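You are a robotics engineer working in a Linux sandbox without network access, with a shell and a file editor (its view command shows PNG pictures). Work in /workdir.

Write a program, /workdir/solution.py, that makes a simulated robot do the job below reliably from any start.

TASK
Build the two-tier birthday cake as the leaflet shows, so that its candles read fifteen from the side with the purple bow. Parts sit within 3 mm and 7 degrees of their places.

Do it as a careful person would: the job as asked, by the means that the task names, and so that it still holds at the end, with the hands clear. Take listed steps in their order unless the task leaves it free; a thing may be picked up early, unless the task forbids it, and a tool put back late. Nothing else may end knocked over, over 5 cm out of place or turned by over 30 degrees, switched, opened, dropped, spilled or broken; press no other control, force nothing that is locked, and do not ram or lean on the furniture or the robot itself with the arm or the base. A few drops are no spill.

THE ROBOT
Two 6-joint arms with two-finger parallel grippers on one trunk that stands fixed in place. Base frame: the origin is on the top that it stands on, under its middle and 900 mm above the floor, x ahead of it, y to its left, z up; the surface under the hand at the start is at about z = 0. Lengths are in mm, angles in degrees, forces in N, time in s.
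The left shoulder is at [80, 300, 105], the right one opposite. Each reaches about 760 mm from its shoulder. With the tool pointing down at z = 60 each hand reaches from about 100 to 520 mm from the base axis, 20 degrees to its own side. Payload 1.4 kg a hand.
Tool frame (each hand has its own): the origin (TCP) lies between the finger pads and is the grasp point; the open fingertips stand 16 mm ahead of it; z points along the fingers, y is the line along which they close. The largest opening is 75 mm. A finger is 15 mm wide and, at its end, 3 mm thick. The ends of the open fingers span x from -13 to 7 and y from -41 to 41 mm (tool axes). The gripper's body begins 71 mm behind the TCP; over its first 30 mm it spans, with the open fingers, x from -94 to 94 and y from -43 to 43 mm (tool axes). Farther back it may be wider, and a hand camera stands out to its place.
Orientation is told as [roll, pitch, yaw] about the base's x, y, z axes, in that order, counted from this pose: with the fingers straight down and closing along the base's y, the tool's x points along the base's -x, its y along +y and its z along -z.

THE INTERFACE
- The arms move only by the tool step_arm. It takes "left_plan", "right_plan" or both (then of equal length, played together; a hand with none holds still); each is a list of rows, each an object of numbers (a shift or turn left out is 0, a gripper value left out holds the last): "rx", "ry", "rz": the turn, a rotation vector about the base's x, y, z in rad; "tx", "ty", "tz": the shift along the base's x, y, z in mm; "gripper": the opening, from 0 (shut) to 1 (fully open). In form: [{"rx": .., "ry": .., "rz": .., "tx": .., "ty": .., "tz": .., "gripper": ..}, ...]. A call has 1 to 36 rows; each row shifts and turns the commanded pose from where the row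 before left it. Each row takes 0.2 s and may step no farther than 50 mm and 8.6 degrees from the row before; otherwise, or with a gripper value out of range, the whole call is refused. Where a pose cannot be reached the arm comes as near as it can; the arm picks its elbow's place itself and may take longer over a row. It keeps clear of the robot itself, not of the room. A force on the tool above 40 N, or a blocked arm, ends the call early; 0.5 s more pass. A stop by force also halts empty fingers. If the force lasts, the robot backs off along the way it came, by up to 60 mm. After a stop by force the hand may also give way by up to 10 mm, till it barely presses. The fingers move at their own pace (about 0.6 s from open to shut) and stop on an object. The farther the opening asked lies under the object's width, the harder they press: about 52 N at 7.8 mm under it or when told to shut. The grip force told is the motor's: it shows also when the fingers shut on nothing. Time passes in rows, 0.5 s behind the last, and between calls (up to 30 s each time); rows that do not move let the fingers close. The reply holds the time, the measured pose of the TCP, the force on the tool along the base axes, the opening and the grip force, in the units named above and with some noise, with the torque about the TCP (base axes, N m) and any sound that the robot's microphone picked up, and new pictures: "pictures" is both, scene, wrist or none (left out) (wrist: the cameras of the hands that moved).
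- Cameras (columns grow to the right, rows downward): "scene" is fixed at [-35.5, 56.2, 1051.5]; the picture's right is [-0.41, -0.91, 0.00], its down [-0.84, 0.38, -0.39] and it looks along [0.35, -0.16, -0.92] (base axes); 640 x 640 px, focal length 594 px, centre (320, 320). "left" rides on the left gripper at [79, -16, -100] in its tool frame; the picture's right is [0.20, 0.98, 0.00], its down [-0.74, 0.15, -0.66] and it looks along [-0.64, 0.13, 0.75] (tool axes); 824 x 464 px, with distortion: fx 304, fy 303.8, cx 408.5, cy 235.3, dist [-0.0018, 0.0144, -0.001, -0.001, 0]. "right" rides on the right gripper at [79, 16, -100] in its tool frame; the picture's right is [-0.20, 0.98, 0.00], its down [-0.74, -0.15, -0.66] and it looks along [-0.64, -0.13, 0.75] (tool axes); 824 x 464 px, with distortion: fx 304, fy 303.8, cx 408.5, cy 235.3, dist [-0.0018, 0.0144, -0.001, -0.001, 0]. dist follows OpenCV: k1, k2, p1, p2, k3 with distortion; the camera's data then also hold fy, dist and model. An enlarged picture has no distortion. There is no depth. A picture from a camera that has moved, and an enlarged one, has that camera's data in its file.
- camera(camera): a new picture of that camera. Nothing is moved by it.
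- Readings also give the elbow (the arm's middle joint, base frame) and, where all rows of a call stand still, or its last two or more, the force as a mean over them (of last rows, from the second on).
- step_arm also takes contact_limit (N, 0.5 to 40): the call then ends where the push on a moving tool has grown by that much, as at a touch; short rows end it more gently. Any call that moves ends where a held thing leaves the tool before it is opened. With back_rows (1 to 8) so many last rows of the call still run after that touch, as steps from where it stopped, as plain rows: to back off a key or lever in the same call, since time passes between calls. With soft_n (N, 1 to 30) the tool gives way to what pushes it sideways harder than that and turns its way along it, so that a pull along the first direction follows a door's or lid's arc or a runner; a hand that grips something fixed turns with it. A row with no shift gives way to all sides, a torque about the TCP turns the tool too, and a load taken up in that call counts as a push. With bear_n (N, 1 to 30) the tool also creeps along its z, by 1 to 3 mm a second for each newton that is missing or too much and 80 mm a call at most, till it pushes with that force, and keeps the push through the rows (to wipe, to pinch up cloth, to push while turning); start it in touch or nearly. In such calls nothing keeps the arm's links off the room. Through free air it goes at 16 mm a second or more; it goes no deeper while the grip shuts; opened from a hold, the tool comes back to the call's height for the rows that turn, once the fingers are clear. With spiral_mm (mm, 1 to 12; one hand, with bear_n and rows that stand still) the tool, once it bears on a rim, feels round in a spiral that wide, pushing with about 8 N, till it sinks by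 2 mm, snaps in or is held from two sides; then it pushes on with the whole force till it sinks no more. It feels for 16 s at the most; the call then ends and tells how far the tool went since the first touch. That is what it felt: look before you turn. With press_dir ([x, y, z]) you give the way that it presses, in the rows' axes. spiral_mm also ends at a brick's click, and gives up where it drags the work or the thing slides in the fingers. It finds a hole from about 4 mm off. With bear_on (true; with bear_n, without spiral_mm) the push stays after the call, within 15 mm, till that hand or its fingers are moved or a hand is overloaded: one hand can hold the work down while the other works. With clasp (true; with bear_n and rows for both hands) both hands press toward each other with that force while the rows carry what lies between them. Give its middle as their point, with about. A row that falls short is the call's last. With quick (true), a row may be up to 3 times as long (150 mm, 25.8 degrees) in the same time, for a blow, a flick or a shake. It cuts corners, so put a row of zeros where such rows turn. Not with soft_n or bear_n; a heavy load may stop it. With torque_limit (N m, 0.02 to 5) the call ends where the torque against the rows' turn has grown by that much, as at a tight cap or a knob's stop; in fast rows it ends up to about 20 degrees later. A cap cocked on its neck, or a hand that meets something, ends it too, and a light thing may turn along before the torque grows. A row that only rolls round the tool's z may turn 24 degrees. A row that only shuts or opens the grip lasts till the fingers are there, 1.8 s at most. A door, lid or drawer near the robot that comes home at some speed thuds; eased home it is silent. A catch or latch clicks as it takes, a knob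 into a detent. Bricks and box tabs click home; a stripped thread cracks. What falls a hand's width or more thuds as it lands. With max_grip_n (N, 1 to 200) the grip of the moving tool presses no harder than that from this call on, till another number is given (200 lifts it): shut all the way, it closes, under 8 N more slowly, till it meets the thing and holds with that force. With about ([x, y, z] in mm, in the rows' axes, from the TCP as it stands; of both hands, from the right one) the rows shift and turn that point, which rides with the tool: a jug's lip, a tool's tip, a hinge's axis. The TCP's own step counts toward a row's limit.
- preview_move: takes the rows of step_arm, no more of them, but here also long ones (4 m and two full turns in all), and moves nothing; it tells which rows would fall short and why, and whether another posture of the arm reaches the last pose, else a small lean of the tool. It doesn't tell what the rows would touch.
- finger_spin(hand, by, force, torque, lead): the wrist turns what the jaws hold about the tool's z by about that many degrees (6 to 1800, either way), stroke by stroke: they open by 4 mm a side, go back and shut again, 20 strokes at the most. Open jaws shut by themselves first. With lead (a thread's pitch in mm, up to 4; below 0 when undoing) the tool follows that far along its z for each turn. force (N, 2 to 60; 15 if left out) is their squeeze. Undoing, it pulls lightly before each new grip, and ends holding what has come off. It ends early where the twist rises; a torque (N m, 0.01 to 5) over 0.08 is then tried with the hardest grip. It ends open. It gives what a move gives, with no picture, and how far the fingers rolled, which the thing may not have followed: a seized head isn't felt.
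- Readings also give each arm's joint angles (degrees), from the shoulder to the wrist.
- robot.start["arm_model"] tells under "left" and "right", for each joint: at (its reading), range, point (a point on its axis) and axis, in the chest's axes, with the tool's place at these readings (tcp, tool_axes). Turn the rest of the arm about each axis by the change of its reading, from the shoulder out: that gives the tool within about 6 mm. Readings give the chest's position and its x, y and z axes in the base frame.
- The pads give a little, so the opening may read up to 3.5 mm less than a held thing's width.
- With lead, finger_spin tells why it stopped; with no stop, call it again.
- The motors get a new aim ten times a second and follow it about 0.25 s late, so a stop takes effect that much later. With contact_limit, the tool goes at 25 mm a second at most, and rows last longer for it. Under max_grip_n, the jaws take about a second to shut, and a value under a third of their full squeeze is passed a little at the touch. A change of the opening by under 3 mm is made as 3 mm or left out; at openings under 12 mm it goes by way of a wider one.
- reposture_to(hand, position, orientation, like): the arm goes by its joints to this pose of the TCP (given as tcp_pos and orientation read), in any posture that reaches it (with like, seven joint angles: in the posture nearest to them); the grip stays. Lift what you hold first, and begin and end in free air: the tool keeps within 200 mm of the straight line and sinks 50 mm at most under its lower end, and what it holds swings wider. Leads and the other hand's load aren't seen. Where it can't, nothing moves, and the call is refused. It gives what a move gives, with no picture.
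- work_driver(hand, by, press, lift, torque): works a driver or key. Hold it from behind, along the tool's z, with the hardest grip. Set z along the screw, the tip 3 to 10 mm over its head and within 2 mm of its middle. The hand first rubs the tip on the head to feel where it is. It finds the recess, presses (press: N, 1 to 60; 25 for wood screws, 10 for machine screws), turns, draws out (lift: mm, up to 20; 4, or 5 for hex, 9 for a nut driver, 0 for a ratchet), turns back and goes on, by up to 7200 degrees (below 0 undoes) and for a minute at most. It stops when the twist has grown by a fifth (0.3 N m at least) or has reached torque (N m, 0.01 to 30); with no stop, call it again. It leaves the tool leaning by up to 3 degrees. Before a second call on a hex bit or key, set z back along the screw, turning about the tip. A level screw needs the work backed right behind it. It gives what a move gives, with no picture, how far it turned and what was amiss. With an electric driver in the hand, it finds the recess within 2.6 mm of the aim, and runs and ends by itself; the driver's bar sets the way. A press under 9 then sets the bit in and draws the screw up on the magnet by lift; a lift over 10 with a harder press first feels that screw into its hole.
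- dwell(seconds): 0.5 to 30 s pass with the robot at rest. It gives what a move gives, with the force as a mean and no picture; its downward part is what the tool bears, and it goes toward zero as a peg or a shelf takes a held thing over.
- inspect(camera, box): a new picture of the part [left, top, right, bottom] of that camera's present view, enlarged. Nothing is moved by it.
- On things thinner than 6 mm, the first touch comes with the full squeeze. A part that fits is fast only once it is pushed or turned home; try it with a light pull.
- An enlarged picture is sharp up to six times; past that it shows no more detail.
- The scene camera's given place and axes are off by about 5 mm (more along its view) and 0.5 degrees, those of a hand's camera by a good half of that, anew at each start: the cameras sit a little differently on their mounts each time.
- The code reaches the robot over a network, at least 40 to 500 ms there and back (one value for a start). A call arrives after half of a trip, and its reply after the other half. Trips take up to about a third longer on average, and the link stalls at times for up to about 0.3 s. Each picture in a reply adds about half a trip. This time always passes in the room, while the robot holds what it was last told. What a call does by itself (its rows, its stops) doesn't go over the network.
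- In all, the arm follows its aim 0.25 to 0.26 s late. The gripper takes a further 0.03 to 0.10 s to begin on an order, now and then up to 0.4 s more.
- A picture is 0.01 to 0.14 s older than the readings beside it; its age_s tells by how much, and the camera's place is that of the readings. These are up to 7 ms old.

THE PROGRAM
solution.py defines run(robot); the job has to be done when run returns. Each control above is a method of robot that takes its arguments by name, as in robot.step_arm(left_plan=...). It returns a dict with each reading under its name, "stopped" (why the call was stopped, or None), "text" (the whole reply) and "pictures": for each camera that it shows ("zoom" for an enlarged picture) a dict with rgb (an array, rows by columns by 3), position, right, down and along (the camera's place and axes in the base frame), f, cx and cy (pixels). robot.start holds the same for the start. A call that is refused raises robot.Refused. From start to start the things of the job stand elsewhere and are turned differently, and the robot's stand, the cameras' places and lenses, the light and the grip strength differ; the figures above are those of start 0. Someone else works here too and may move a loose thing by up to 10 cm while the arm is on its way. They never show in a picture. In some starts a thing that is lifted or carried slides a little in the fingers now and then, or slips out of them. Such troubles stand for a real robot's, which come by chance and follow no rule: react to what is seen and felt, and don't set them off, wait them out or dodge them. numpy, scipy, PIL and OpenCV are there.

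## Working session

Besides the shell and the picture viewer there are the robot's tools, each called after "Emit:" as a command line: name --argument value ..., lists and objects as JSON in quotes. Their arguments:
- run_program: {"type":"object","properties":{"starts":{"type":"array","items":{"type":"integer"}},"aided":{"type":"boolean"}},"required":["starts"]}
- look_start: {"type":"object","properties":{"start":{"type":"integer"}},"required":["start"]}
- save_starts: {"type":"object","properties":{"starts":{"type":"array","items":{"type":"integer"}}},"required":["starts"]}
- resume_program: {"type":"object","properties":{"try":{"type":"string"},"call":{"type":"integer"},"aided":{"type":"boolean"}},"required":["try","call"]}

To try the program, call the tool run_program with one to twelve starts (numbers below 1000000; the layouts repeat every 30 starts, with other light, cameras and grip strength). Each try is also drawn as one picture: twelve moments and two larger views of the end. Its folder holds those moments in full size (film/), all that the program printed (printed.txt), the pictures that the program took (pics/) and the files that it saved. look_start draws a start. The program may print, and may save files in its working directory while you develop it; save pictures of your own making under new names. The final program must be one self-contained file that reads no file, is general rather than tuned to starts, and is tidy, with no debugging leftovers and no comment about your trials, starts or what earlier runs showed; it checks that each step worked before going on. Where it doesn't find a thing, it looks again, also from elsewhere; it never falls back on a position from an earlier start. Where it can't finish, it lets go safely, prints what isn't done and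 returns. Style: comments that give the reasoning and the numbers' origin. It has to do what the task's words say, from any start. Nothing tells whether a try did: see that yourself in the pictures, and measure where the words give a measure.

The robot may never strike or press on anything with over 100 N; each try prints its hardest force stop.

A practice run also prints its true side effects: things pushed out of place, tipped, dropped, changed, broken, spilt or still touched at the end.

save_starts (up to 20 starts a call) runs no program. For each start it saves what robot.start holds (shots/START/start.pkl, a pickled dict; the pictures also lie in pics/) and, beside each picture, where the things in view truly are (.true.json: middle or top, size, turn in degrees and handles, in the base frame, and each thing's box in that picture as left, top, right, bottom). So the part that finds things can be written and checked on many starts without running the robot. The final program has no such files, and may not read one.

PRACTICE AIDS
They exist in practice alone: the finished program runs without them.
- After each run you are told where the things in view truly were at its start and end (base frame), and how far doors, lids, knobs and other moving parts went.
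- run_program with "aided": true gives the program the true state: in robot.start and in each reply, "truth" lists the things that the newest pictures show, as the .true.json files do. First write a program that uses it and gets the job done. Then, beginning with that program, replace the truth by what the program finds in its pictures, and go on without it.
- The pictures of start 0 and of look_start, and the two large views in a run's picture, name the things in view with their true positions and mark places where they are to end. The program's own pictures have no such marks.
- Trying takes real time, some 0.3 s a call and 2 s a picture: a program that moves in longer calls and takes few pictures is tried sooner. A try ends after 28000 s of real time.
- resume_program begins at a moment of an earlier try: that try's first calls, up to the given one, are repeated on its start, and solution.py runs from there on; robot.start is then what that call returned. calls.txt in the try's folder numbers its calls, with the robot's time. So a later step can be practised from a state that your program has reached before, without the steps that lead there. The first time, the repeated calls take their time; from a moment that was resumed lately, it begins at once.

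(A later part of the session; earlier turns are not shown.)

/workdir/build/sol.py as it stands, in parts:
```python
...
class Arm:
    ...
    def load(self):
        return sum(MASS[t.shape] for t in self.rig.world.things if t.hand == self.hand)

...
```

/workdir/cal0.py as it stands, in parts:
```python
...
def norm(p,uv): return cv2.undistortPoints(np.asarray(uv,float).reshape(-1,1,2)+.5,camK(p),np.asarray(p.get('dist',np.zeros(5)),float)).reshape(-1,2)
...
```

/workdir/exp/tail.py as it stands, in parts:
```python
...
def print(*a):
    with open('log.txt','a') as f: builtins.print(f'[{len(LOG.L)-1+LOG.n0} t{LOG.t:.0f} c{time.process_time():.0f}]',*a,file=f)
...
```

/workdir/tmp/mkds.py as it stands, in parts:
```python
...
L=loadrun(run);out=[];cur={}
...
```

```bash
cd /workdir; cat src/g_put.py; cat src/d_find.py
```

```text
# ---------------------------------------------------------------- fitting a part into its seat

# How far a part's tip may miss and still be led in: the hole's half width less the tip's.
CATCH = {PILLAR: 4.5, SMALL_CAKE: 2.2, CROWN: 2.2, **dict.fromkeys(ROSES.values(), 3), **dict.fromkeys(CANDLES.values(), 2)}


class Fitting:
    """The way of a held part into its seat, watched by both cameras."""

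    def __init__(self, eyes, plan, base, local):
        """The seat is the pose `local` on the thing `base`."""
        self.eyes, self.world, self.base, self.local = eyes, eyes.world, base, local
        self.thing, self.hand, self.arm = plan.thing, plan.hand, eyes.rig.arms[plan.hand]
        self.low, self.depth, self.hover = HEIGHTS[plan.thing.shape]
        self.catch, self.name = CATCH[plan.thing.shape], plan.thing.shape.name
        self.planned, self.turn = plan.thing.T, plan.grip @ plan.thing.T     # the turn it goes in with
        self.sides = []          # the places from which the other camera has looked
        # The small cake hides most of the large one, so the pillars serve as landmarks too.
        self.marks = [base] + self.world.named(PILLAR) * (plan.thing.shape is SMALL_CAKE)

    @property
    def seat(self):
        return self.base.T @ self.local

    def tool(self, height, aside=(0, 0)):
        """The tool's pose with the part so far above its seat."""
        return shifted(self.seat, (*aside, height)) @ self.turn @ inv(self.thing.T)

    def height(self):
        return self.world.where(self.thing)[2, 3] - self.seat[2, 3]

    def way(self):
        """Readings and openings on the way down, and on the way out without the part."""
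        tools = [self.tool(self.hover), self.tool(self.depth / 2), self.tool(self.low), self.tool(self.low) @ pose((0, 0, -BACK))]
        return (self.world.readings_for(self.hand, np.array(tools), self.arm.load),
                self.arm.state.width + LET_GO * np.array([0, 0, 1, 1]))

    def rise_to(self, height):
        self.arm.slide(shifted(self.arm.tool, (height - self.height()) * UP), anyhow=True)

    def change_side(self):
        """Takes the other camera to a new side of the seat, out of this arm's way; tells whether it got there."""
        sweep = [self.world.arm_solids(self.hand, ArmState(q, 0, width)) for q, width in zip(*self.way())]
        points = np.vstack([self.thing.shape.skin, np.outer(np.linspace(-4, self.depth / 2, 20), UP)])
        before = self.sides + [apply(self.tool(0), CAMERA[self.hand][None, :3, 3])[0]]
        moved = self.eyes.view_from(OTHER[self.hand], apply(shifted(self.seat, (self.depth + 6) * UP), points),
                                    before, sweep, [self.thing], rise=(10, 42))
        self.sides.append((self.world.tool(OTHER[self.hand]) @ CAMERA[OTHER[self.hand]])[:3, 3])
        return moved

    def gauge(self, spread_, wide=True):
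        return self.eyes.gauge(self.thing, [OTHER[self.hand], self.hand], spread_, *self.marks, wide=wide)

    def sight(self, spread_, sides):
        """Measures the part, from so many more sides if need be, till its tip is known to a quarter of the catch."""
        seen = self.gauge(spread_)
        for _ in range(sides):
            if seen and self.world.tip_doubt(self.thing, self.base) < self.catch / 4 or not self.change_side():
                break
            seen = self.gauge((0.1, 0.2))
        if not seen:
            raise Setback(f"the {self.name} cannot be made out above its place")
        space = Space(self.world, self.hand, [self.thing], [])
        if (np.linalg.norm(to_twist(inv(self.planned) @ self.thing.T)[3:]) > 12 * DEG
                or space.gap(*self.way()).min() < GRAZE - 2):
            raise Setback(f"the {self.name} sits otherwise in the fingers than was planned for")

    def run(self):
        """Ends with the part ready to be let go; after a setback it is held well above its seat."""
        self.eyes.rig.go(self.hand, self.way()[0][0])
        self.change_side()
        self.sight((2.5, 5), 2)
        try:
            self.perch() if self.thing.shape is SMALL_CAKE else self.plug()
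        except Setback:
            self.rise_to(max(self.hover, self.height()))
            raise

    def plug(self):
        """Pokes the part into its hole. If the measured spot is missed twice, spots round it are tried."""
        spread_ = (0.3, 0.6)
        for aside in np.vstack([np.zeros((2, 2)), circle(0.8 * self.catch, 0, n=5)[[0, 2, 4, 1, 3], :2]]):
            self.arm.slide(self.tool(self.depth + 6, aside))
            self.sight(spread_, 2 * (len(self.sides) < 5))
            self.arm.poke(self.tool(self.depth, aside), self.thing.T[:3, 3], 20, self.catch / 3, 6)
            if self.sink():
                return
            self.rise_to(self.depth + 5)
            self.world.loosen(self.base, (0.7, 0.7, 0.1, 0.1, 0.1, 0.3))
            spread_ = (1, 2.5)
        self.world.shunned[self.hand].append(self.arm.state.q)
        raise Setback(f"the {self.name} does not find its way in")

    def sink(self):
        """Lowers the part as far as it goes; tells whether that is far enough for it to drop home."""
        enough = max(self.depth - 12, self.low + 3.5)
        stalled = False
        # Short steps keep the push under 7 N, should the part stand on the hole's rim. The joints'
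        # friction may swallow such a step, but not a dip.
        while (before := self.height()) > self.low + 1:
            dipped = stalled or before > self.depth - 5
            self.arm.dip(self.thing.T[:3, 3], 5) if dipped else self.arm.slide(self.tool(max(before - 10, self.low - 3)), step=4)
            stalled = self.height() > before - 1.5
            if stalled and dipped:
                break
        # The hand also sinks when the part slides between the fingers, or down beside its seat.
        if (self.height() > enough or not self.gauge((2, 3), wide=False) or self.height() > enough
                or np.linalg.norm((self.world.where(self.thing) - self.seat)[:2, 3]) > self.catch + 4):
            return False
        if self.height() > self.low + 1.5:
            self.rise_to(max(self.height() - 10, self.low - 4))
        return True

    def perch(self):
        """Brings the small cake true above the pillars, and then just down to their heads.

        Squeezed, its pegs stand up to 8 mm inside their holes along the fingers' line, and spring into
        them when it is let go. That evens out 1 mm along this line, but nothing across it.
        """
        pegs, aside = np.array([(x, y, 0) for x, y in PILLAR_HOLES]), np.zeros(2)
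        # What is good enough grows with each try, from half of the catch to all of it.
        for within in np.linspace(0.5, 1, 8) * self.catch:
            self.arm.slide(self.tool(self.depth + 7, aside))
            self.sight((0.5, 1), 2 * (len(self.sides) < 4))
            self.arm.poke(self.tool(self.depth + 1, aside), self.thing.T[:3, 3], 45, self.catch / 3, 0)
            self.touch_down()
            seen = self.gauge((0.5, 0.7), wide=False)
            misses = (apply(self.world.where(self.thing), pegs) - apply(self.seat, pegs)) * (1, 1, 0)
            aside = np.clip(aside - 0.3 * misses.mean(0)[:2], -3, 3)
            line = unit(self.arm.tool[:3, 1] * (1, 1, 0))
            misses -= line * np.clip(misses.mean(0) @ line, -1, 1)
            if seen and np.linalg.norm(misses, axis=1).max() < within and self.height() < self.depth + 3:
                return self.touch_down()
            self.rise_to(self.depth + 6)
        raise Setback(f"the {self.name} cannot be stood true on the pillars")

    def touch_down(self):
        """For each mm that the eased arm has yet to sink, its soft wrist would swing the cake 1.5 mm aside."""
        if self.height() > self.depth + 0.9:
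            self.arm.dip(self.thing.T[:3, 3], self.height() - self.depth)
# ---------------------------------------------------------------- finding things

ON_TABLE = (8, 8, 0.2, 0.1, 0.1, 4)     # the doubt about a flat thing just found: it cannot tip or float


def spot_big_cake(world, view):
    """The large cake in the camera's frame, up to quarter turns, from the holes in its top."""
    pink = likeness(cv2.GaussianBlur(view.rgb, (0, 0), 0.7) / view.cast, "pink") > 0.5
    contours, tree = cv2.findContours(pink.astype(np.uint8), cv2.RETR_CCOMP, cv2.CHAIN_APPROX_NONE)
    spots = []
    for contour, links in zip(contours, tree[0] if contours else ()):
        if links[3] >= 0 and len(contour) > 12:
            centre, (short, long_), _ = cv2.fitEllipse(contour)
            if short > 0.25 * long_ and abs(cv2.contourArea(contour) / (np.pi * short * long_ / 4) - 1) < 0.1:
                spots.append(centre)
    if len(spots) < 6:
        return None
    camera, rays = world.camera(view), view.rays(spots)
    down = rays @ camera[:3, :3].T
    rays, down = rays[down[:, 2] < -0.1], down[down[:, 2] < -0.1]
    on_top = (camera[:3, 3] + down * ((BIG_TOP - camera[2, 3]) / down[:, 2:])) @ (1, 1j, 0)
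    holes = np.array([(x, y, BIG_TOP) for x, y in PILLAR_HOLES + sum(ROSE_HOLES.values(), [])])
    model, best = holes @ (1, 1j, 0), None
    # Any two spots may be neighbouring pillar holes; the other holes have to bear that out.
    for a, b in itertools.permutations(on_top, 2):
        turn = (b - a) / (model[1] - model[0])
        if 0.75 < abs(turn) < 1.3:
            apart = np.abs((a + (model - model[0]) * turn)[:, None] - on_top)
            cost = np.minimum(apart.min(1), 14).sum()
            if (apart.min(1) < 14).sum() >= 6 and (best is None or cost < best[0]):
                best = cost, apart.min(1) < 14, apart.argmin(1), a - model[0] * turn, np.angle(turn)
    if best is None:
        return None
    _, found, match, centre, yaw = best
    start = to_twist(inv(camera) @ pose((centre.real, centre.imag, 0), rot(2, yaw)))
    _, turn, shift = cv2.solvePnP(holes[found], rays[match[found], :2].copy(), np.eye(3), None,
                                  start[3:].copy(), start[:3].copy(), True)
    T = from_twist(np.r_[shift.ravel(), turn.ravel()])
    seen = apply(T, holes[found])
    return T if np.abs(seen / seen[:, 2:] - rays[match[found]]).max() * view.f[0] < 2 else None


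def quarter_turn_nearest(T, like):
    return T @ pose(R=rot(2, np.round(to_twist(inv(T) @ like)[5] / (np.pi / 2)) * np.pi / 2))


def upright(T):
    return pose((T[0, 3], T[1, 3], 0), rot(2, np.arctan2(T[1, 0] - T[0, 1], T[0, 0] + T[1, 1])))


class Votes:
    """Tells how far the views that see a point agree that it has a colour."""

    def __init__(self, world, views):
        self.views = []
        boards = world.named(*BOARDS.values())
        for view in views:
            camera = world.camera(view)
            # The depth of the known solids, with and without the boards, at every sixth pixel.
            coarse = np.stack(np.meshgrid(*(np.arange(0, n + 5, 6) for n in view.size)), -1)
            rays = unit(view.rays(coarse)) @ camera[:3, :3].T
            depth, other = (np.minimum(solids.first_hit(camera[:3, 3], rays, 2), 5000).reshape(coarse.shape[:2])
                            for solids in (world.blockers(view), world.blockers(view, boards)))
            # The cakes, the leaflet and the arms have the parts' colours too: a vote for a point
            # in front of them counts little.
            worth = np.where(other < np.minimum(depth + 1, 5000), 0.15, 1)
            self.views.append((view, camera.astype(np.float32), np.dstack([depth, worth]).astype(np.float32)))

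    def at(self, colours, points):
        """For each colour the least and the most share at the points.

        Half a view is added that doubts the colour, or grants it: where little is seen, neither
        a part nor free space is believed.
        """
        flat = points.reshape(-1, points.shape[-2], 3).astype(np.float32)
        sums = np.zeros((len(colours), 2) + flat.shape[:2], np.float32)
        for view, camera, known in self.views:
            local = (flat - camera[:3, 3]) @ camera[:3, :3]
            pixels = view.pixels(local)
            shown = view.shows(pixels)
            if not shown.any():
                continue
            distance = np.sqrt(np.einsum("ijk,ijk->ij", local, local))
            depth, worth = cv2.split(cv2.remap(known, pixels / 6, None, cv2.INTER_NEAREST))
            shown &= distance < depth + 6
            weight, worth, rgb = np.minimum(1, 450 / distance[shown]), worth[shown], view.colours(pixels)[shown]
            for (ayes, total), colour in zip(sums, colours):
                like = likeness(rgb, colour)
                ayes[shown] += weight * like * worth
                total[shown] += weight * (1 - like * (1 - worth))
        return [((ayes + np.float32([0, 0.25])[:, None, None]) / (total + 0.5)).reshape((2,) + points.shape[:-1])
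                for ayes, total in sums]

    def contrast(self, colour, T, inside, outside):
        """For poses T, how much more of the colour the inside points have than the outside ones."""
        least, most = self.at([colour], apply(T, np.vstack([inside, outside])))[0]
        return least[..., :len(inside)].mean(-1) - most[..., len(inside):].mean(-1)

    def blobs(self, colours, low, high, cell, size):
        """For each colour the middles of its blobs of about this size in a box, the clearest first."""
        cells = np.stack(np.meshgrid(*(np.arange(a, b + 0.01, cell, dtype=np.float32) for a, b in zip(low, high)),
                                     indexing="ij"), -1)
        found = {}
        for colour, (least, most) in zip(colours, self.at(colours, cells)):
            clear = (ndimage.gaussian_filter(least, size / 5 / cell) - 0.7 * ndimage.gaussian_filter(most, 0.8 * size / cell))
            peaks = (clear == ndimage.maximum_filter(clear, int(1.5 * size / cell))) & (clear > 0.08)
            found[colour] = cells[peaks][np.argsort(-clear[peaks])].astype(float)
        return found


def find_flat(votes, colour, rim, xs, ys):
    """The level pose, facing the robot within 25 degrees, that has the colour just inside a rim."""
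    inward = unit(rim.mean(0) - rim)
    best, steps = np.zeros(3), (xs, ys, np.arange(-24, 25, 8))
    for _ in range(2):
        tries = best + np.stack(np.meshgrid(*steps), -1).reshape(-1, 3)
        T = pose(tries * (1, 1, 0), rot(2, np.pi + tries[:, 2] * DEG))
        merit = votes.contrast(colour, T, rim + 14 * inward, rim - 14 * inward)
        best, steps = tries[merit.argmax()], (np.arange(-15, 16, 3), np.arange(-15, 16, 3), np.arange(-6, 6.1, 1.5))
    return T[merit.argmax()], merit.max()


def recalibrate(world, fits):
    """Learns all anew from earlier fits: the arms' errors are too large for one linear step."""
    for thing in world.things:
        world.reset(thing, upright(thing.T), (30, 30, 0.2, 0.1, 0.1, 8))
    world.forget_arms()
    for view, thing, T in fits:
        world.measure(view, thing, T)


def find_landmarks(world, views):
    """Finds the large cake, the boards and the leaflet and, from their looks, the arms' errors."""
    spotted = [(view, T) for view in views for T in [spot_big_cake(world, view)] if T is not None]
    if not spotted:
        return None
    places = np.array([(world.camera(view) @ T)[:3, 3] for view, T in spotted])
    view, T = spotted[np.linalg.norm(places - np.median(places, axis=0), axis=1).argmin()]
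    cake = world.add(BIG_CAKE, upright(world.camera(view) @ T), ON_TABLE)
    expected = [world.seen_from(view, cake)[0] for view, _ in spotted]
    fits = [(view, cake, quarter_turn_nearest(T, near)) for (view, T), near in zip(spotted, expected)
            if np.linalg.norm(T[:3, 3] - near[:3, 3]) < 120]
    for _ in range(2):
        recalibrate(world, fits)

    votes = Votes(world, views)
    plank = border([(140, -130, 10), (140, 130, 10), (-140, 130, 10), (-140, -130, 10)], 45)
    searches = [(BOARDS[hand], "wood", plank, np.arange(160, 600, 20), SIDE[hand] * np.arange(60, 600, 20))
                for hand in HANDS]
    searches.append((LEAFLET, "white", border(PAGE, 60), np.arange(400, 700, 20), np.arange(-450, 250, 20)))
    for shape, *search in searches:
        T, merit = find_flat(votes, *search)
        if merit > 0.25:
            world.add(shape, T, ON_TABLE)
    for _ in range(2):
        fitted = {(view, thing) for view, thing, _ in fits}
        for view, thing in itertools.product(views, world.things):
            lines = None if (view, thing) in fitted else world.measure(view, thing, need=0.6)
            if lines is not None and lines.share >= 0.6:
                fits.append((view, thing, lines.T))
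        recalibrate(world, fits)
    return cake


# Points on the four corners of the bow's loops, above and below the ribbon that runs all round.
BOW = np.array([(101.5 * np.cos(a * DEG), 101.5 * np.sin(a * DEG), z) for z in (26, 42) for a in (-12, -9, 9, 12)])


def bow_shares(world, views, cake):
    """For each quarter turn of the large cake, how purple the bow's place is and how well it is seen."""
    points = apply(cake.T @ pose(R=rot(2, np.arange(4) * np.pi / 2)), BOW)
    outward, purple, seen = unit((points - cake.T[:3, 3]) * (1, 1, 0)), np.zeros(4), np.zeros(4)
    for view in views:
        camera = world.camera(view)
        pixels = view.pixels(apply(inv(camera), points))
        free = ~world.blockers(view, [cake]).hide(camera[:3, 3], points.reshape(-1, 3), 3).reshape(4, -1)
        weight = view.shows(pixels) * free * np.clip(3 * (unit(camera[:3, 3] - points) * outward).sum(-1) - 0.3, 0, 1)
        purple += (weight * likeness(view.colours(pixels), "purple")).reshape(4, 2, -1).mean(2).min(1)
        seen += weight.mean(1)
    return purple / (seen + 0.05), seen


def find_upright(votes, colour, inside, outside, low, high):
    """The place on the table or a board at which a round, upright thing's colour stands out most."""
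    best, steps = np.zeros(3), [np.arange(a, b + 1, 12) for a, b in zip(low, high)]
    for _ in range(2):
        tries = best + np.stack(np.meshgrid(*steps), -1).reshape(-1, 3)
        merit = votes.contrast(colour, pose(tries), inside, outside)
        best, steps = tries[merit.argmax()], [np.arange(-12, 13, 2)] * 2 + [np.arange(-6, 7, 3) * (high[2] > low[2])]
    return pose(best), merit.max()


def find_bottle(world, views):
    """The open bottle is clear: only its label, 90 to 135 mm up, shows where it stands."""
    T, merit = find_upright(Votes(world, views), "label", np.vstack([circle(22, z, n=8) for z in (100, 120)]),
                            np.vstack([circle(46, z, n=8) for z in (100, 120)]), (400, -100, 0), (760, 640, 0))
    return world.add(BOTTLE, T, ON_TABLE) if merit > 0.17 else None


def find_small_cake(world, views, low, high):
    """Finds the small cake by its pink top, and its turn by the two dark slots in that."""
    votes, rings = Votes(world, views), (circle(47, SMALL_TOP - 3, n=12), circle(64, SMALL_TOP + 1, n=12))
    rough, merit = find_upright(votes, "pink", *rings, low, high)
    if merit < 0.25:
        return
    slots = np.array([(x, y + k, SMALL_TOP) for x, y in SLOTS.values() for k in (-3, 0, 3)])
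    beside, doubt = np.vstack([slots + (k, 0, 0) for k in (-8, 8)]), (3, 3, 3, 1, 1, 4)
    near = np.stack(np.meshgrid([-3, 0, 3], [-3, 0, 3], [-3, 0, 3]), -1).reshape(-1, 1, 3)

    def turned(T):
        tries = (shifted(T, near) @ pose(R=rot(2, np.arange(0, 360, 4) * DEG))).reshape(-1, 4, 4)
        return tries[votes.contrast("icing", tries, beside, slots).argmax()]

    def best_of(poses):
        fits = []
        for T in poses:
            cake = world.add(SMALL_CAKE, T, doubt)
            fits.append((line_up(world, views, cake)[0], cake.T))
            world.remove(cake)
        return max(fits, key=lambda fit: fit[0])

    # In few views the colour tells little of its height, and its plate fits as well one scallop of 16 further on.
    T = best_of(turned(find_upright(votes, "pink", *rings, *(rough[:3, 3] + [(-12, -12, rise), (12, 12, rise)]))[0])
                for rise in (0, 7, -7, 14))[1]
    share, T = best_of([turned(T), *(T @ pose(R=rot(2, np.array([0, 1, -1]) * np.pi / 8)))])
    if share + merit / 2 > 0.6:
        world.add(SMALL_CAKE, T, doubt).score = share + merit / 2


def colour_merit(votes, supports, shape, T):
    """For poses T, how far the shape's colours lie inside it and not round it.

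    A hundredth is taken off for each mm, beyond the models' roughness, that it floats or sinks in.
    """
    corners = apply(T, shape.corners[::max(1, len(shape.corners) // 30)])
    gap = corners[..., 2].min(-1)
    unrest = np.maximum(-gap - 3, 0) + np.maximum(np.minimum(gap, supports.gap(corners, 0).min(-1)) - 4, 0)
    return np.mean([votes.contrast(colour, T, *points) for colour, points in shape.samples.items()], axis=0) - 0.01 * unrest


def guesses(world, votes, supports, shape, blob, likely):
    """A few unlike poses near a blob that suit the shape's colours."""
    merit = functools.partial(colour_merit, votes, supports, shape)
    turns = frame(spread(80), (0.36, 0.48, 0.8))
    if not shape.round:
        turns = np.concatenate([turns[::3] @ rot(2, a) for a in np.arange(0, 360, 45) * DEG])
    heights = next(iter(shape.samples.values()))[0][:, 2]
    anchors, centre = np.arange(0, np.ptp(heights) - 10, 16), (heights.min() + heights.max()) / 2

    def tries_with(turns):
        return np.concatenate([pose(blob, turns) @ pose((0, 0, -z)) for z in anchors + centre - anchors.mean()])

    def improved(T, turn):
        for size in (1, 0.7, 0.4):
            twists = world.rng.standard_normal((80, 6)) * size * np.r_[3, 3, 5, turn, turn, 1.5 * turn]
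            near = np.concatenate([T[None], shape.moved(T, twists)])
            T = near[merit(near).argmax()]
        return T

    tries = tries_with(turns)
    merits = merit(tries)
    best, found = merits.max(), []
    while len(found) < 3 and merits.max() > max(0.1, best - 0.2):
        T = tries[merits.argmax()]
        apart = angle_between(tries[:, :3, 2], T[:3, 2])
        merits[np.maximum(apart, angle_between(tries[:, :3, 0], T[:3, 0]) * (not shape.round)) < 50 * DEG] = 0
        found.append(improved(T, 10 * DEG))
    if found:
        # Most parts look much the same upside down.
        found.append(found[0] @ pose((0, 0, 2 * centre), rot(0, np.pi)))
        tries = tries_with(likely)
        found.append(improved(tries[merit(tries).argmax()], 0))
    return found


def line_up(world, views, thing):
    """Moves a roughly known thing onto its outlines in several views at once; learns nothing yet.

    Gives the share of its outline that is found there, and the fit in each view.
    """
    ranked = []
    for view in views:
        T, _, spread_ = world.seen_from(view, thing)
        lines = world.lines(view, thing, T, spread_)
        if lines is not None:
            ranked.append((lines.count / lines.whole / np.linalg.norm(T[:3, 3]), view, lines))
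    ranked = sorted(ranked, key=lambda r: -r[0])[:6]
    if not ranked:
        return 0, []
    doubt = world.P[thing.index, thing.index].copy()
    thing.T = thing.shape.moved(thing.T, search([r[2] for r in ranked], np.zeros(6), doubt, world.rng))
    sets = [world.lines(view, thing, world.seen_from(view, thing)[0], doubt / 9) for _, view, _ in ranked]
    thing.T = thing.shape.moved(thing.T, search([s for s in sets if s is not None], np.zeros(6), doubt / 9, world.rng))
    world.reset(thing, thing.T, (0.7, 1.5))
    fits = [(view, lines) for _, view, _ in ranked for lines in [world.fit(view, thing)] if lines is not None]
    world.P[thing.index, thing.index] = doubt
    # As with the votes, a doubting half view is added.
    return sum(lines.share for _, lines in fits) / (len(fits) + 0.5), fits


TABLE = (70, -660, 6), (740, 580, 100)      # the box in which loose things can lie within reach
SURE = 0.92          # a score that true finds nearly always reach, and wrong ones nearly never


def is_free(solids, shape, T):
    """Whether a shape's top part lies clear of the solids: its lower end may stick in a hole."""
    return (solids.gap(apply(T, next(iter(shape.samples.values()))[0]), 0) < 0).mean() < 0.35


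def find_parts(world, views, wanted, low, high, likely, ghosts=()):
    """Looks for these shapes in a box and adds those that it finds, one for each entry at most.

    likely: the turns that a part most likely has. ghosts: points where a close look found none.
    """
    def tested(shape, T, doubt=(3, 3, 7, 8, 8, 8)):
        # The colours tell least about where a part lies along its own axis.
        thing = world.add(shape, T, doubt)
        share = line_up(world, views, thing)[0]
        world.remove(thing)
        return share + colour_merit(votes, known, shape, thing.T[None])[0] / 2, shape, thing.T

    def rank(fit):
        """Of two good fits the one with a likely turn comes first."""
        return fit[0] + 0.1 * (np.abs(likely - fit[2][:3, :3]).max((1, 2)).min() < 0.2)

    colours = {shape: next(iter(shape.samples)) for shape in wanted}
    blobs, added = Votes(world, views).blobs(list(set(colours.values())), low, high, 6, 20), []
    for colour in dict.fromkeys(colours.values()):
        shapes = [shape for shape in wanted if colours[shape] == colour]
        votes, known, found, sure = Votes(world, views), Solids.join(world.solids()), [], []
        for blob in blobs[colour][:8 + 3 * len(shapes)]:
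            if len(sure) == len(shapes) or Solids.join([known] + sure).gap(blob[None], 0)[0] < 2:
                continue
            starts = [(shape, T) for shape in dict.fromkeys(shapes) for T in guesses(world, votes, known, shape, blob, likely)]
            here = [tested(*start) for start in starts]
            if 0.5 < max((score for score, _, _ in here), default=0) < SURE:
                # Beside something of like colour a blob lies to one side of its part.
                here += [tested(*start, (7, 12)) for start in starts]
            # The search is a random one: going on from the best fit often finds a better.
            for _ in range(3):
                here += [tested(shape, T) for score, shape, T in sorted(here, key=rank)[-1:] if score > 0.5]
            found += here
            sure += [shape.solids.at(T) for score, shape, T in sorted(here, key=rank)[-1:]
                     if score > SURE and is_free(Solids.join([known] + sure), shape, T)]
        for score, shape, T in sorted(found, key=rank, reverse=True):
            doubted = any(np.linalg.norm((T @ shape.middle)[:3, 3] - ghost) < 25 for ghost in ghosts)
            if score > (SURE if doubted else 0.6) and shape in shapes and is_free(Solids.join(world.solids()), shape, T):
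                shapes.remove(shape)
                added.append(world.add(shape, T, (2, 5)))
                added[-1].score = score
    return added


def grid(low, high, step, z=0.0):
    """Points at one height between two corners."""
    return np.stack(np.meshgrid(*(np.arange(a, b + 0.01, step) for a, b in zip(low[:2], high)), z), -1).reshape(-1, 3)


def is_sheltered(world, thing):
    """Whether a part lies in the leaflet, which stands like a tent on a floor of its own."""
    middle = world.where(thing) @ thing.shape.middle
    return any((np.abs((inv(leaflet.T) @ middle)[:3, 3]) < (97, 225, 60)).all() for leaflet in world.named(LEAFLET))


def find_sheltered(world, views, shape, low, high):
    """Looks for a round part that lies in the leaflet's shade, between two corners on its floor.

    It is too dark there for colours alone, and edges are faint. So all places and turns are
    tried, for the mean step across the outline in proportion to the light. Gives that and the pose.
    """
    rest = pose(R=rot(1, np.arange(45, 136) * DEG)) @ inv(shape.middle)
    heights = -apply(rest, shape.corners)[..., 2].min(1)
    rest, views = shifted(rest[heights.argmin()], (heights.min() + 3) * UP), Votes(world, views).views

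    def best_of(turn, spots, beside):
        T, sums = pose(R=rot(2, turn)) @ rest, np.zeros((2, len(spots)))
        for view, camera, known in views:
            points, along, off, colours, _ = outline(shape, apply(inv(T), camera[None, :3, 3] - spots.mean(0))[0], 4)
            probes = apply(T, points + beside * np.stack([-off, off, -along, along]))
            local = ((spots[:, None] + probes[:, None] - camera[:3, 3]) @ camera[:3, :3]).astype(np.float32)
            pixels = view.pixels(local)
            depth = cv2.remap(known, pixels[0] / 6, None, cv2.INTER_NEAREST)[..., 0]
            shown = view.shows(pixels[0]) & (np.linalg.norm(local[0], axis=-1) < depth + 6)
            rgb = np.array([view.colours(p) for p in pixels])
            across, lengthwise = np.minimum(np.abs(np.log((rgb[::2] + 6) / (rgb[1::2] + 6)).mean(-1)), 0.3) / 0.3
            for colour in set(colours):
                across[:, colours == colour] *= likeness(4 * rgb[0][:, colours == colour], f"shaded {colour}")
            sums += ((across - lengthwise / 2) * shown).mean(1), shown.mean(1)
        merits = sums[0] / (sums[1] + 0.7)
        return merits.max(), turn, spots[merits.argmax()]

    rough = sorted((best_of(turn, grid(low, high, 4), 3) for turn in np.arange(0, 360, 10) * DEG), key=lambda fit: -fit[0])
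    merit, turn, spot = max((best_of(turn + more * DEG, grid(spot - 5, spot + 5, 1), 1.5) for _, turn, spot in rough[:8]
                             for more in range(-6, 7, 3)), key=lambda fit: fit[0])
    return merit, pose(spot, rot(2, turn)) @ rest
```

```bash
cd /workdir; cat > tmp/jumps.py <<'E'
import pickle,glob,numpy as np,os
n=0
for f in sorted(glob.glob('runs/0[2-6]*/log.pkl')):
    try: L=pickle.load(open(f,'rb'))
    except Exception as e: continue
    if not any('truth' in r for _,_,r in L[:3]): continue
    n+=1;last={}
    for i,(nm,k,r) in enumerate(L):
        tr=r.get('truth',[])
        for name in ('large pink cake','small pink cake','dark tier board','dark trimmings board','leaflet'):
            for t in tr:
                if t['name']==name:
                    c=np.array(t['centre'])
                    if name in last and np.linalg.norm(c[:2]-last[name][0][:2])>25 and (name!='small pink cake' or max(c[2],last[name][0][2])<78 and r.get('right_finger_force',0)<3 and r.get('left_finger_force',0)<3):
                        print(f.split('/')[1],i,name,last[name][0].round(),c.round(),last[name][1],t['yaw'],r.get('left_tcp_pos'),r.get('right_tcp_pos'))
                    last[name]=(c,t['yaw'])
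print(n,'aided runs')
E
timeout 100 python3 tmp/jumps.py; grep -h "see . large cake" runs/058_*/log.txt | awk '{print $8}' | sort | awk '{b=int($1*10);h[b]++}END{for(i=0;i<7;i++)print i/10,h[i]}'; grep -H "see . large cake  0.[0-3]" runs/058_*/log.txt | cut -c1-110 | head -40
```

```text
026_start30 284 small pink cake [ 335. -386.   73.] [ 308. -385.   73.] -92.0 -96.0 [366.3, -48.6, 176.5] [266.4, -96.9, 258.4]
027_start183 427 leaflet [ 554. -113.  133.] [ 561. -155.  133.] -91.0 -92.0 [405.3, 155.8, 167.3] [228.8, -418.0, 362.8]
060_start331 130 large pink cake [291.  61.  40.] [209. 101.  40.] -93.0 -92.0 [288.4, 56.3, 177.2] [289.8, -20.9, 141.8]
124 aided runs
0 
0.1 1
0.2 2
0.3 
0.4 1
0.5 5
0.6 8
runs/058_start310/log.txt:[681 t1383 c93]   see r large cake  0.23 n46/203 s2.4 [-1.6  2.1  0.3  0.3  0.3 -0.2
runs/058_start314/log.txt:[317 t555 c65]   see l large cake  0.17 n62/190 s0.9 [-1.  -0.5  0.3 -0.   0.1  0.1]
runs/058_start314/log.txt:[321 t558 c65]   see l large cake  0.28 n63/202 s1.2 [-1.3 -0.7  0.4 -0.   0.1  0.2]
```

```bash
cd /workdir; sed -n '/^class Thing/,$p' src/c_vision.py; cat rp.py; grep -n "BIG_CAKE *=" -A14 src/b_shapes.py
```

```text
class Thing:
    """A shape with its pose: in the base frame, or in the tool frame of the hand that holds it."""

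    def __init__(self, shape, T):
        self.shape, self.T, self.hand, self.index = shape, T, None, None
        self.looks = shape       # the shape that it shows: a soft thing gives in a grip
        self.stood = T           # its pose when it was last picked up
        self.score = 1.0         # how well the pictures bore it out when it was found
        self.sought = False      # whether that was from close by


# An arm's unknowns: joint offsets, give under weight (per N m), play, the camera's twist on its
# mount, the twist of the arm's foot, and a remainder for each joint that holds only near the
# present posture. Means and spreads are those that calibrations of this robot come to.
OFFSET, GIVE, PLAY, MOUNT, FOOT, REST = (slice(6 * k, 6 * k + 6) for k in range(6))
REST_SPREAD = np.array([0.12, 0.06, 0.08, 0.14, 0.14, 0.15]) * DEG
ARM_MEAN = np.r_[np.array([0, 0, -0.5, 0, 0, 0, 0, 0.07, 0.15, 0.26, 0.4, 0, -0.16, -0.03, 0, -0.06, -0.1, -0.09]) * DEG,
                 np.zeros(10), -1 * DEG, np.zeros(7)]
ARM_SPREAD = np.r_[np.array([0.4, 0.8, 1, 3, 2, 3, 0.001, 0.06, 0.15, 0.25, 0.4, 0.001, *[0.06] * 6]) * DEG,
                   [2.5] * 3, [0.25 * DEG] * 3, 15, 6, 5, 0.4 * DEG, 0.6 * DEG, 0.01 * DEG, REST_SPREAD]
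ARMS_SIZE = 2 * len(ARM_MEAN)


def carry(T):
    """6 x 6: a frame's twist as the twist of a pose T that rides on it."""
    R, p = T[:3, :3], T[:3, 3]
    return np.block([[R.T, (cross(np.eye(3), p) @ R).T], [np.zeros((3, 3)), R.T]])


class World:
    """A Kalman filter over the errors of both arms and the poses of all things."""

    def __init__(self, arms):
        self.errors = {hand: ARM_MEAN.copy() for hand in HANDS}
        self.block = {"left": slice(0, ARMS_SIZE // 2), "right": slice(ARMS_SIZE // 2, ARMS_SIZE)}
        self.P = np.diag(np.tile(ARM_SPREAD ** 2, 2))
        self.things, self.first, self.arms = [], arms, arms
        self.rng = np.random.default_rng(0)
        self.shunned = {hand: [] for hand in HANDS}      # readings at which a move has failed

    # -- arms

    def arm_moved(self, hand, state):
        """Takes new readings. The remainder fades over some 25 degrees of travel."""
        before, self.arms = self.arms.get(hand), {**self.arms, hand: state}
        if before is not None:
            keep = np.exp(-np.linalg.norm(state.q - before.q) / (25 * DEG))
            rest = np.arange(len(self.P))[self.block[hand]][REST]
            self.errors[hand][REST] *= keep
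            self.P[rest] *= keep
            self.P[:, rest] *= keep
            self.P[rest, rest] += (1 - keep ** 2) * REST_SPREAD ** 2

    def is_present(self, hand, state):
        return np.abs(state.q - self.arms[hand].q).max() < 0.5 * DEG

    def forget_arms(self):
        """Keeps of the arms only that the fingertips lay within some 3 mm of their first readings."""
        self.P[:ARMS_SIZE], self.P[:, :ARMS_SIZE] = 0, 0
        self.P[:ARMS_SIZE, :ARMS_SIZE] = np.diag(np.tile(ARM_SPREAD ** 2, 2))
        for hand, state in self.first.items():
            T = self.tool(hand, self.first)
            effect, extra = self.arm_effect(hand, state, T)
            spread_, information = effect @ self.P @ effect.T + extra, np.diag([1 / 3 ** 2] * 3 + [0] * 3)
            miss = to_twist(inv(T) @ forward(hand, state.q))
            self.update(effect, spread_, information,
                        spread_ @ np.linalg.solve(np.eye(6) + information @ spread_, information @ miss))

    def foot(self, hand):
        return pose(BASE[hand]) @ from_twist(self.errors[hand][FOOT]) @ pose(-BASE[hand])

    def slip(self, hand, q, load, travel=0, rest=0):
        """By how much the joints truly stand off the readings q."""
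        e = self.errors[hand]
        return e[OFFSET] + e[GIVE] * weight_torques(q, load) + e[PLAY] * travel + e[REST] * rest

    def true_joints(self, hand, state):
        return state.q + self.slip(hand, state.q, state.load, state.travel, self.is_present(hand, state))

    def tool(self, hand, arms=None):
        return self.foot(hand) @ forward(hand, self.true_joints(hand, (arms or self.arms)[hand]))

    def chain_at(self, hand, q, load=0.0):
        """Where the tool and the joints truly are at readings q (..., 6)."""
        tool, points = chain(hand, q + self.slip(hand, q, load))
        return self.foot(hand) @ tool, apply(self.foot(hand), points)

    def readings_for(self, hand, T, load=0.0, travel=0, rest=0):
        """What the joints read when the tool truly stands at poses T (..., 4, 4)."""
        q = inverse(hand, inv(self.foot(hand)) @ T)
        return q - self.slip(hand, q - self.errors[hand][OFFSET], load, travel, rest)

    def mount(self, hand):
        return CAMERA[hand] @ from_twist(self.errors[hand][MOUNT])

    def camera(self, view):
        return self.tool(view.hand, view.arms) @ self.mount(view.hand)

    def arm_effect(self, hand, state, T):
        """How the unknowns move a pose T that rides on the hand, and the spread that they leave out."""
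        T = inv(self.foot(hand)) @ T
        J = joint_twists(hand, self.true_joints(hand, state), T)
        present = self.is_present(hand, state)
        effect = np.zeros((6, len(self.P)))
        effect[:, self.block[hand]] = np.hstack([J, J * weight_torques(state.q, state.load), J * state.travel,
                                                 np.zeros((6, 6)), carry(shifted(T, -BASE[hand])), J * present])
        return effect, (J * REST_SPREAD ** 2) @ J.T * (not present)

    def arm_solids(self, hand, state, with_camera=True):
        return arm_solids(hand, self.true_joints(hand, state), state.width, with_camera).at(self.foot(hand))

    # -- things

    def add(self, shape, T, spread_):
        thing = Thing(shape, T)
        thing.index = slice(len(self.P), len(self.P) + 6)
        self.P = np.pad(self.P, (0, 6))
        self.things.append(thing)
        self.reset(thing, T, spread_)
        return thing

    def remove(self, thing):
        keep = np.delete(np.arange(len(self.P)), thing.index)
        self.P = self.P[np.ix_(keep, keep)]
        self.things.remove(thing)
        for k, other in enumerate(self.things):
            other.index = slice(ARMS_SIZE + 6 * k, ARMS_SIZE + 6 * k + 6)

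    def reset(self, thing, T, spread_):
        thing.T = T
        self.P[thing.index] = self.P[:, thing.index] = 0
        self.loosen(thing, spread_)

    def loosen(self, thing, spread_):
        """Adds doubt: (mm, degrees) for all axes alike, or six numbers along the thing's own."""
        spread_ = np.repeat(spread_, 6 // len(spread_)) * np.repeat([1, DEG], 3)
        if thing.shape.round:
            spread_[5] = 1e-3
        self.P[thing.index, thing.index] += np.diag(spread_ ** 2)

    def named(self, *shapes):
        return [t for t in self.things if t.shape in shapes]

    def where(self, thing, arms=None):
        return self.tool(thing.hand, arms) @ thing.T if thing.hand else thing.T

    def hand_to(self, thing, hand):
        """From now on the thing rides on this hand, or on none."""
        T = self.where(thing)
        change = np.eye(len(self.P))
        for holder, sign in ((thing.hand, 1), (hand, -1)):
            if holder:
                change[thing.index] += sign * self.arm_effect(holder, self.arms[holder], T @ thing.shape.middle)[0]
        self.P = change @ self.P @ change.T
        thing.hand, thing.T, thing.looks = hand, inv(self.tool(hand)) @ T if hand else T, thing.shape

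    def tip_doubt(self, thing, base):
        """The spread (mm) of a held part's origin across its axis, against a thing that stands."""
        T = self.where(thing)
        effect = self.arm_effect(thing.hand, self.arms[thing.hand], T)[0]
        effect[:, thing.index] += carry(inv(thing.shape.middle))
        effect[:, base.index] -= carry(inv(base.T @ base.shape.middle) @ T)
        return np.sqrt(np.linalg.eigvalsh(effect[:2] @ self.P @ effect[:2].T).max())

    def solids(self, without=(), arms=None):
        return [t.shape.solids.at(self.where(t, arms)) for t in self.things if t not in without]

    def blockers(self, view, without=()):
        arms = [self.arm_solids(hand, state, hand != view.hand) for hand, state in view.arms.items()]
        return Solids.join(arms + self.solids(without, view.arms))

    # -- measuring

    def seen_from(self, view, thing):
        """The thing in the camera's frame, how the unknowns move it there, and its spread there."""
        T = inv(self.camera(view)) @ self.where(thing, view.arms)
        middle = self.where(thing, view.arms) @ thing.shape.middle
        effect, extra = np.zeros((6, len(self.P))), np.diag([0.1 ** 2] * 3 + [(0.05 * DEG) ** 2] * 3)
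        effect[:, thing.index] = np.eye(6)
        if thing.hand != view.hand:
            for hand, sign in ((thing.hand, 1), (view.hand, -1)):
                if hand:
                    part, more = self.arm_effect(hand, view.arms[hand], middle)
                    effect, extra = effect + sign * part, extra + more
        effect[:, self.block[view.hand]][:, MOUNT] = -carry(T @ thing.shape.middle)
        return T, effect, effect @ self.P @ effect.T + extra

    def lines(self, view, thing, T, spread_):
        """The Lines of a thing if it stood at T in the camera's frame, or None if it is out of sight."""
        centre = (T @ thing.shape.middle)[:3, 3]
        if angle_between(centre, UP) > 1.0 + thing.shape.radius / np.linalg.norm(centre):
            return None
        camera, blockers = self.camera(view), self.blockers(view, [thing])
        lines = Lines(view, thing.looks, T, lambda points: blockers.hide(camera[:3, 3], apply(camera @ T, points), 0.7), spread_)
        return lines if lines.count else None

    def fit(self, view, thing, guess=None):
        """Fits the outline in one view. Gives the lines and what they tell, or None if out of sight."""
        T, effect, spread_ = self.seen_from(view, thing)
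        middle = thing.shape.middle
        twist = np.zeros(6) if guess is None else to_twist(inv(T @ middle) @ guess @ middle)
        small = np.diag([0.3 ** 2] * 3 + [(0.2 * DEG) ** 2] * 3)
        for turn in range(4):
            wide = turn == 0 and guess is None
            lines = self.lines(view, thing, thing.shape.moved(T, twist), spread_ if wide else small)
            if lines is None:
                return None
            before = twist
            if wide and lines.reach > 5:
                twist = search([lines], twist, spread_, self.rng)
                continue
            twist, lines.information, lines.share = lines.refine(twist, spread_)
            if np.abs(lines.J @ (twist - before)).max() < 1.0:
                break
        lines.twist, lines.effect, lines.spread, lines.T = twist, effect, spread_, thing.shape.moved(T, twist)
        lines.surprise = float(np.sqrt(twist @ np.linalg.solve(spread_, twist)))
        return lines

    def update(self, effect, spread_, information, twist):
        """The Kalman update for a relative pose that was found to be off by `twist`."""
        gain = self.P @ effect.T
        step = gain @ np.linalg.solve(spread_, twist)
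        self.P = self.P - gain @ np.linalg.solve(np.eye(6) + information @ spread_, information) @ gain.T
        self.P = (self.P + self.P.T) / 2
        for hand in HANDS:
            self.errors[hand] += step[self.block[hand]]
        for thing in self.things:
            thing.T = thing.shape.moved(thing.T, step[thing.index])

    def measure(self, view, thing, guess=None, need=0.5):
        """Fits a thing and, if at least `need` of its outline is found, learns from it."""
        lines = self.fit(view, thing, guess)
        if lines is not None and lines.share >= need:
            self.update(lines.effect, lines.spread, lines.information, lines.twist)
        return lines
# replay helpers: run the present code against the logged replies of a run
from dv import *
import sol
_t=open('/workdir/exp/tail.py').read()
_t=_t.split('_measure=')[0].replace('def print','def print_')
_t=_t.replace(",BOTTLE_CAP)",")")
exec(_t)
class End(Exception): pass
class Fake:
    class Refused(Exception): pass
    def __init__(s,L,n,stop=None): s.L=L;s.n=n;s.start=L[0][2];s.stop=stop;s.truth=[]
    def __getattr__(s,name):
        if name.startswith('__'): raise AttributeError(name)
        def f(**k):
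            s.n+=1
            if s.n>=len(s.L) or (s.stop and s.n>s.stop): raise End
            n,kk,r=s.L[s.n]
            if n!=name or ('pictures' in kk)!=('pictures' in k): raise End(f'diverged at {s.n}: {n} {name}')
            if r['pictures']: s.truth=r.get('truth',[])
            return r
        return f
def resume(run,n,stop=None,f=None):
    global LOG
    L=loadrun(run);LOG=Fake(L,n,stop)
    job=Un(open(f'/workdir/runs/{run}/'+(f or f'ck{n}.pkl'),'rb')).load()
    return job,LOG
def show(w,view,things,s=1.5):
    im=None
    for t in things:
        l=w.fit(view,t)
        if l is not None: im=draw(view,l,im,s);print(t.shape.name,'share %.2f n%d/%d'%(l.share,l.count,l.whole),(l.twist*[1,1,1,57,57,57]).round(1))
        else: print(t.shape.name,'none')
    return im if im is not None else draw(view,None,None,s)
def save(ims,cols=2):
    if os.path.exists('/workdir/tmp/a.png'): os.remove('/workdir/tmp/a.png')
    ims=list(ims)
    while len(ims)%cols: ims.append(np.zeros_like(ims[0]))
    Image.fromarray(np.vstack([np.hstack(ims[i:i+cols]) for i in range(0,len(ims),cols)])).save('/workdir/tmp/a.png')
def stateat(L,n):
    st={}
    for _,k,r in L[:n+1]:
        if 'left_tcp_pos' in r:
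            for h in HANDS:
                q=inverse(h,tool_reading(r,h));tr=np.zeros(6)
                if h in st: tr=np.clip(st[h].travel+(q-st[h].q)/(.5*DEG),-1,1)
                st[h]=ArmState(q,tr,r[h+'_gripper_width'])
    return st
def scaled(shape,M):
    ms=[]
    for m in shape.marks:
        k=Mark(m.points@M,m.colour,True,m.rough)
        if (k.outward*m.outward).sum()<0: k.outward=-k.outward
        ms.append(k)
    s=Shape(shape.name,[Piece(p.corners@M,p.colour,p.rough) for p in shape.pieces],ms);s.middle=shape.middle
    return s
def fitscale(w,v,t,d,ratios,others=(1,),sp=(1.5,1.5,1.5,2,2,2)):
    out=[];P=w.P.copy();w.loosen(t,sp);e=cross(d,UP)
    for r in ratios:
        for o in others:
            t.shape=scaled(SMALL_CAKE,np.eye(3)-(1-r)*np.outer(d,d)-(1-o)*np.outer(e,e));l=w.fit(v,t)
            if l is not None:
                res=np.sqrt(np.average(np.minimum(l.edges**2,2)))
                out.append((round(l.share,2),round(r,3),o,l))
    t.shape=SMALL_CAKE;w.P=P
    return sorted(out,key=lambda x:-x[0])
175:BIG_CAKE = Shape("large cake", lathe([(0, 120), (3, 120), (3, 106), (12, 106), (12, 101), (BIG_TOP, 101)]), [
176-    *(Mark(circle(8, BIG_TOP, x, y), "icing", rough=0.5) for x, y in PILLAR_HOLES),
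177-    *(Mark(circle(4, BIG_TOP, x, y, 12), "icing", rough=0.5) for holes in ROSE_HOLES.values() for x, y in holes),
178-    Mark(circle(119.8, 3.5, n=120), "gold", False, 0.7)])
179-PILLAR = Shape("pillar", lathe([(0, 3.5), (7, 7), (32, 7), (32, 12), (37, 12), (42, 9), (80, 9), (85, 12), (94, 12)],
180-                               "white"), round_=True)
181-ROSES = {name: Shape(name, lathe([(0, 1), (5, 2.55), (24, 2.55)], "green")
182-                     + lathe([(24, 7), (33, 15), (37, 15), (47, 7.5)], name.split()[0], rough=RAGGED), round_=True)
183-         for name in ROSE_HOLES}
184-SMALL_CAKE = Shape("small cake", [
185-    *(p for x, y in PILLAR_HOLES for p in lathe([(0, 3), (SMALL_PEG, 4.5)], None, x, y)),
186-    *lathe([(SMALL_PEG, 71), (12, 71), (12, 59), (19, 59), (19, 55.7), (50, 55.7)]),
187-    *lathe([(SMALL_TOP, 5.9), (98, 5.9), (102, 4.6)], "white"),
188-    *lathe([(50, 55.7), (59, 55.7), (SMALL_TOP, 52.5)], "pink", rough=0.5)],
189-    [Mark(scallops(72.5, 1.5, 16, 12), "white", False, 0.4)]
```

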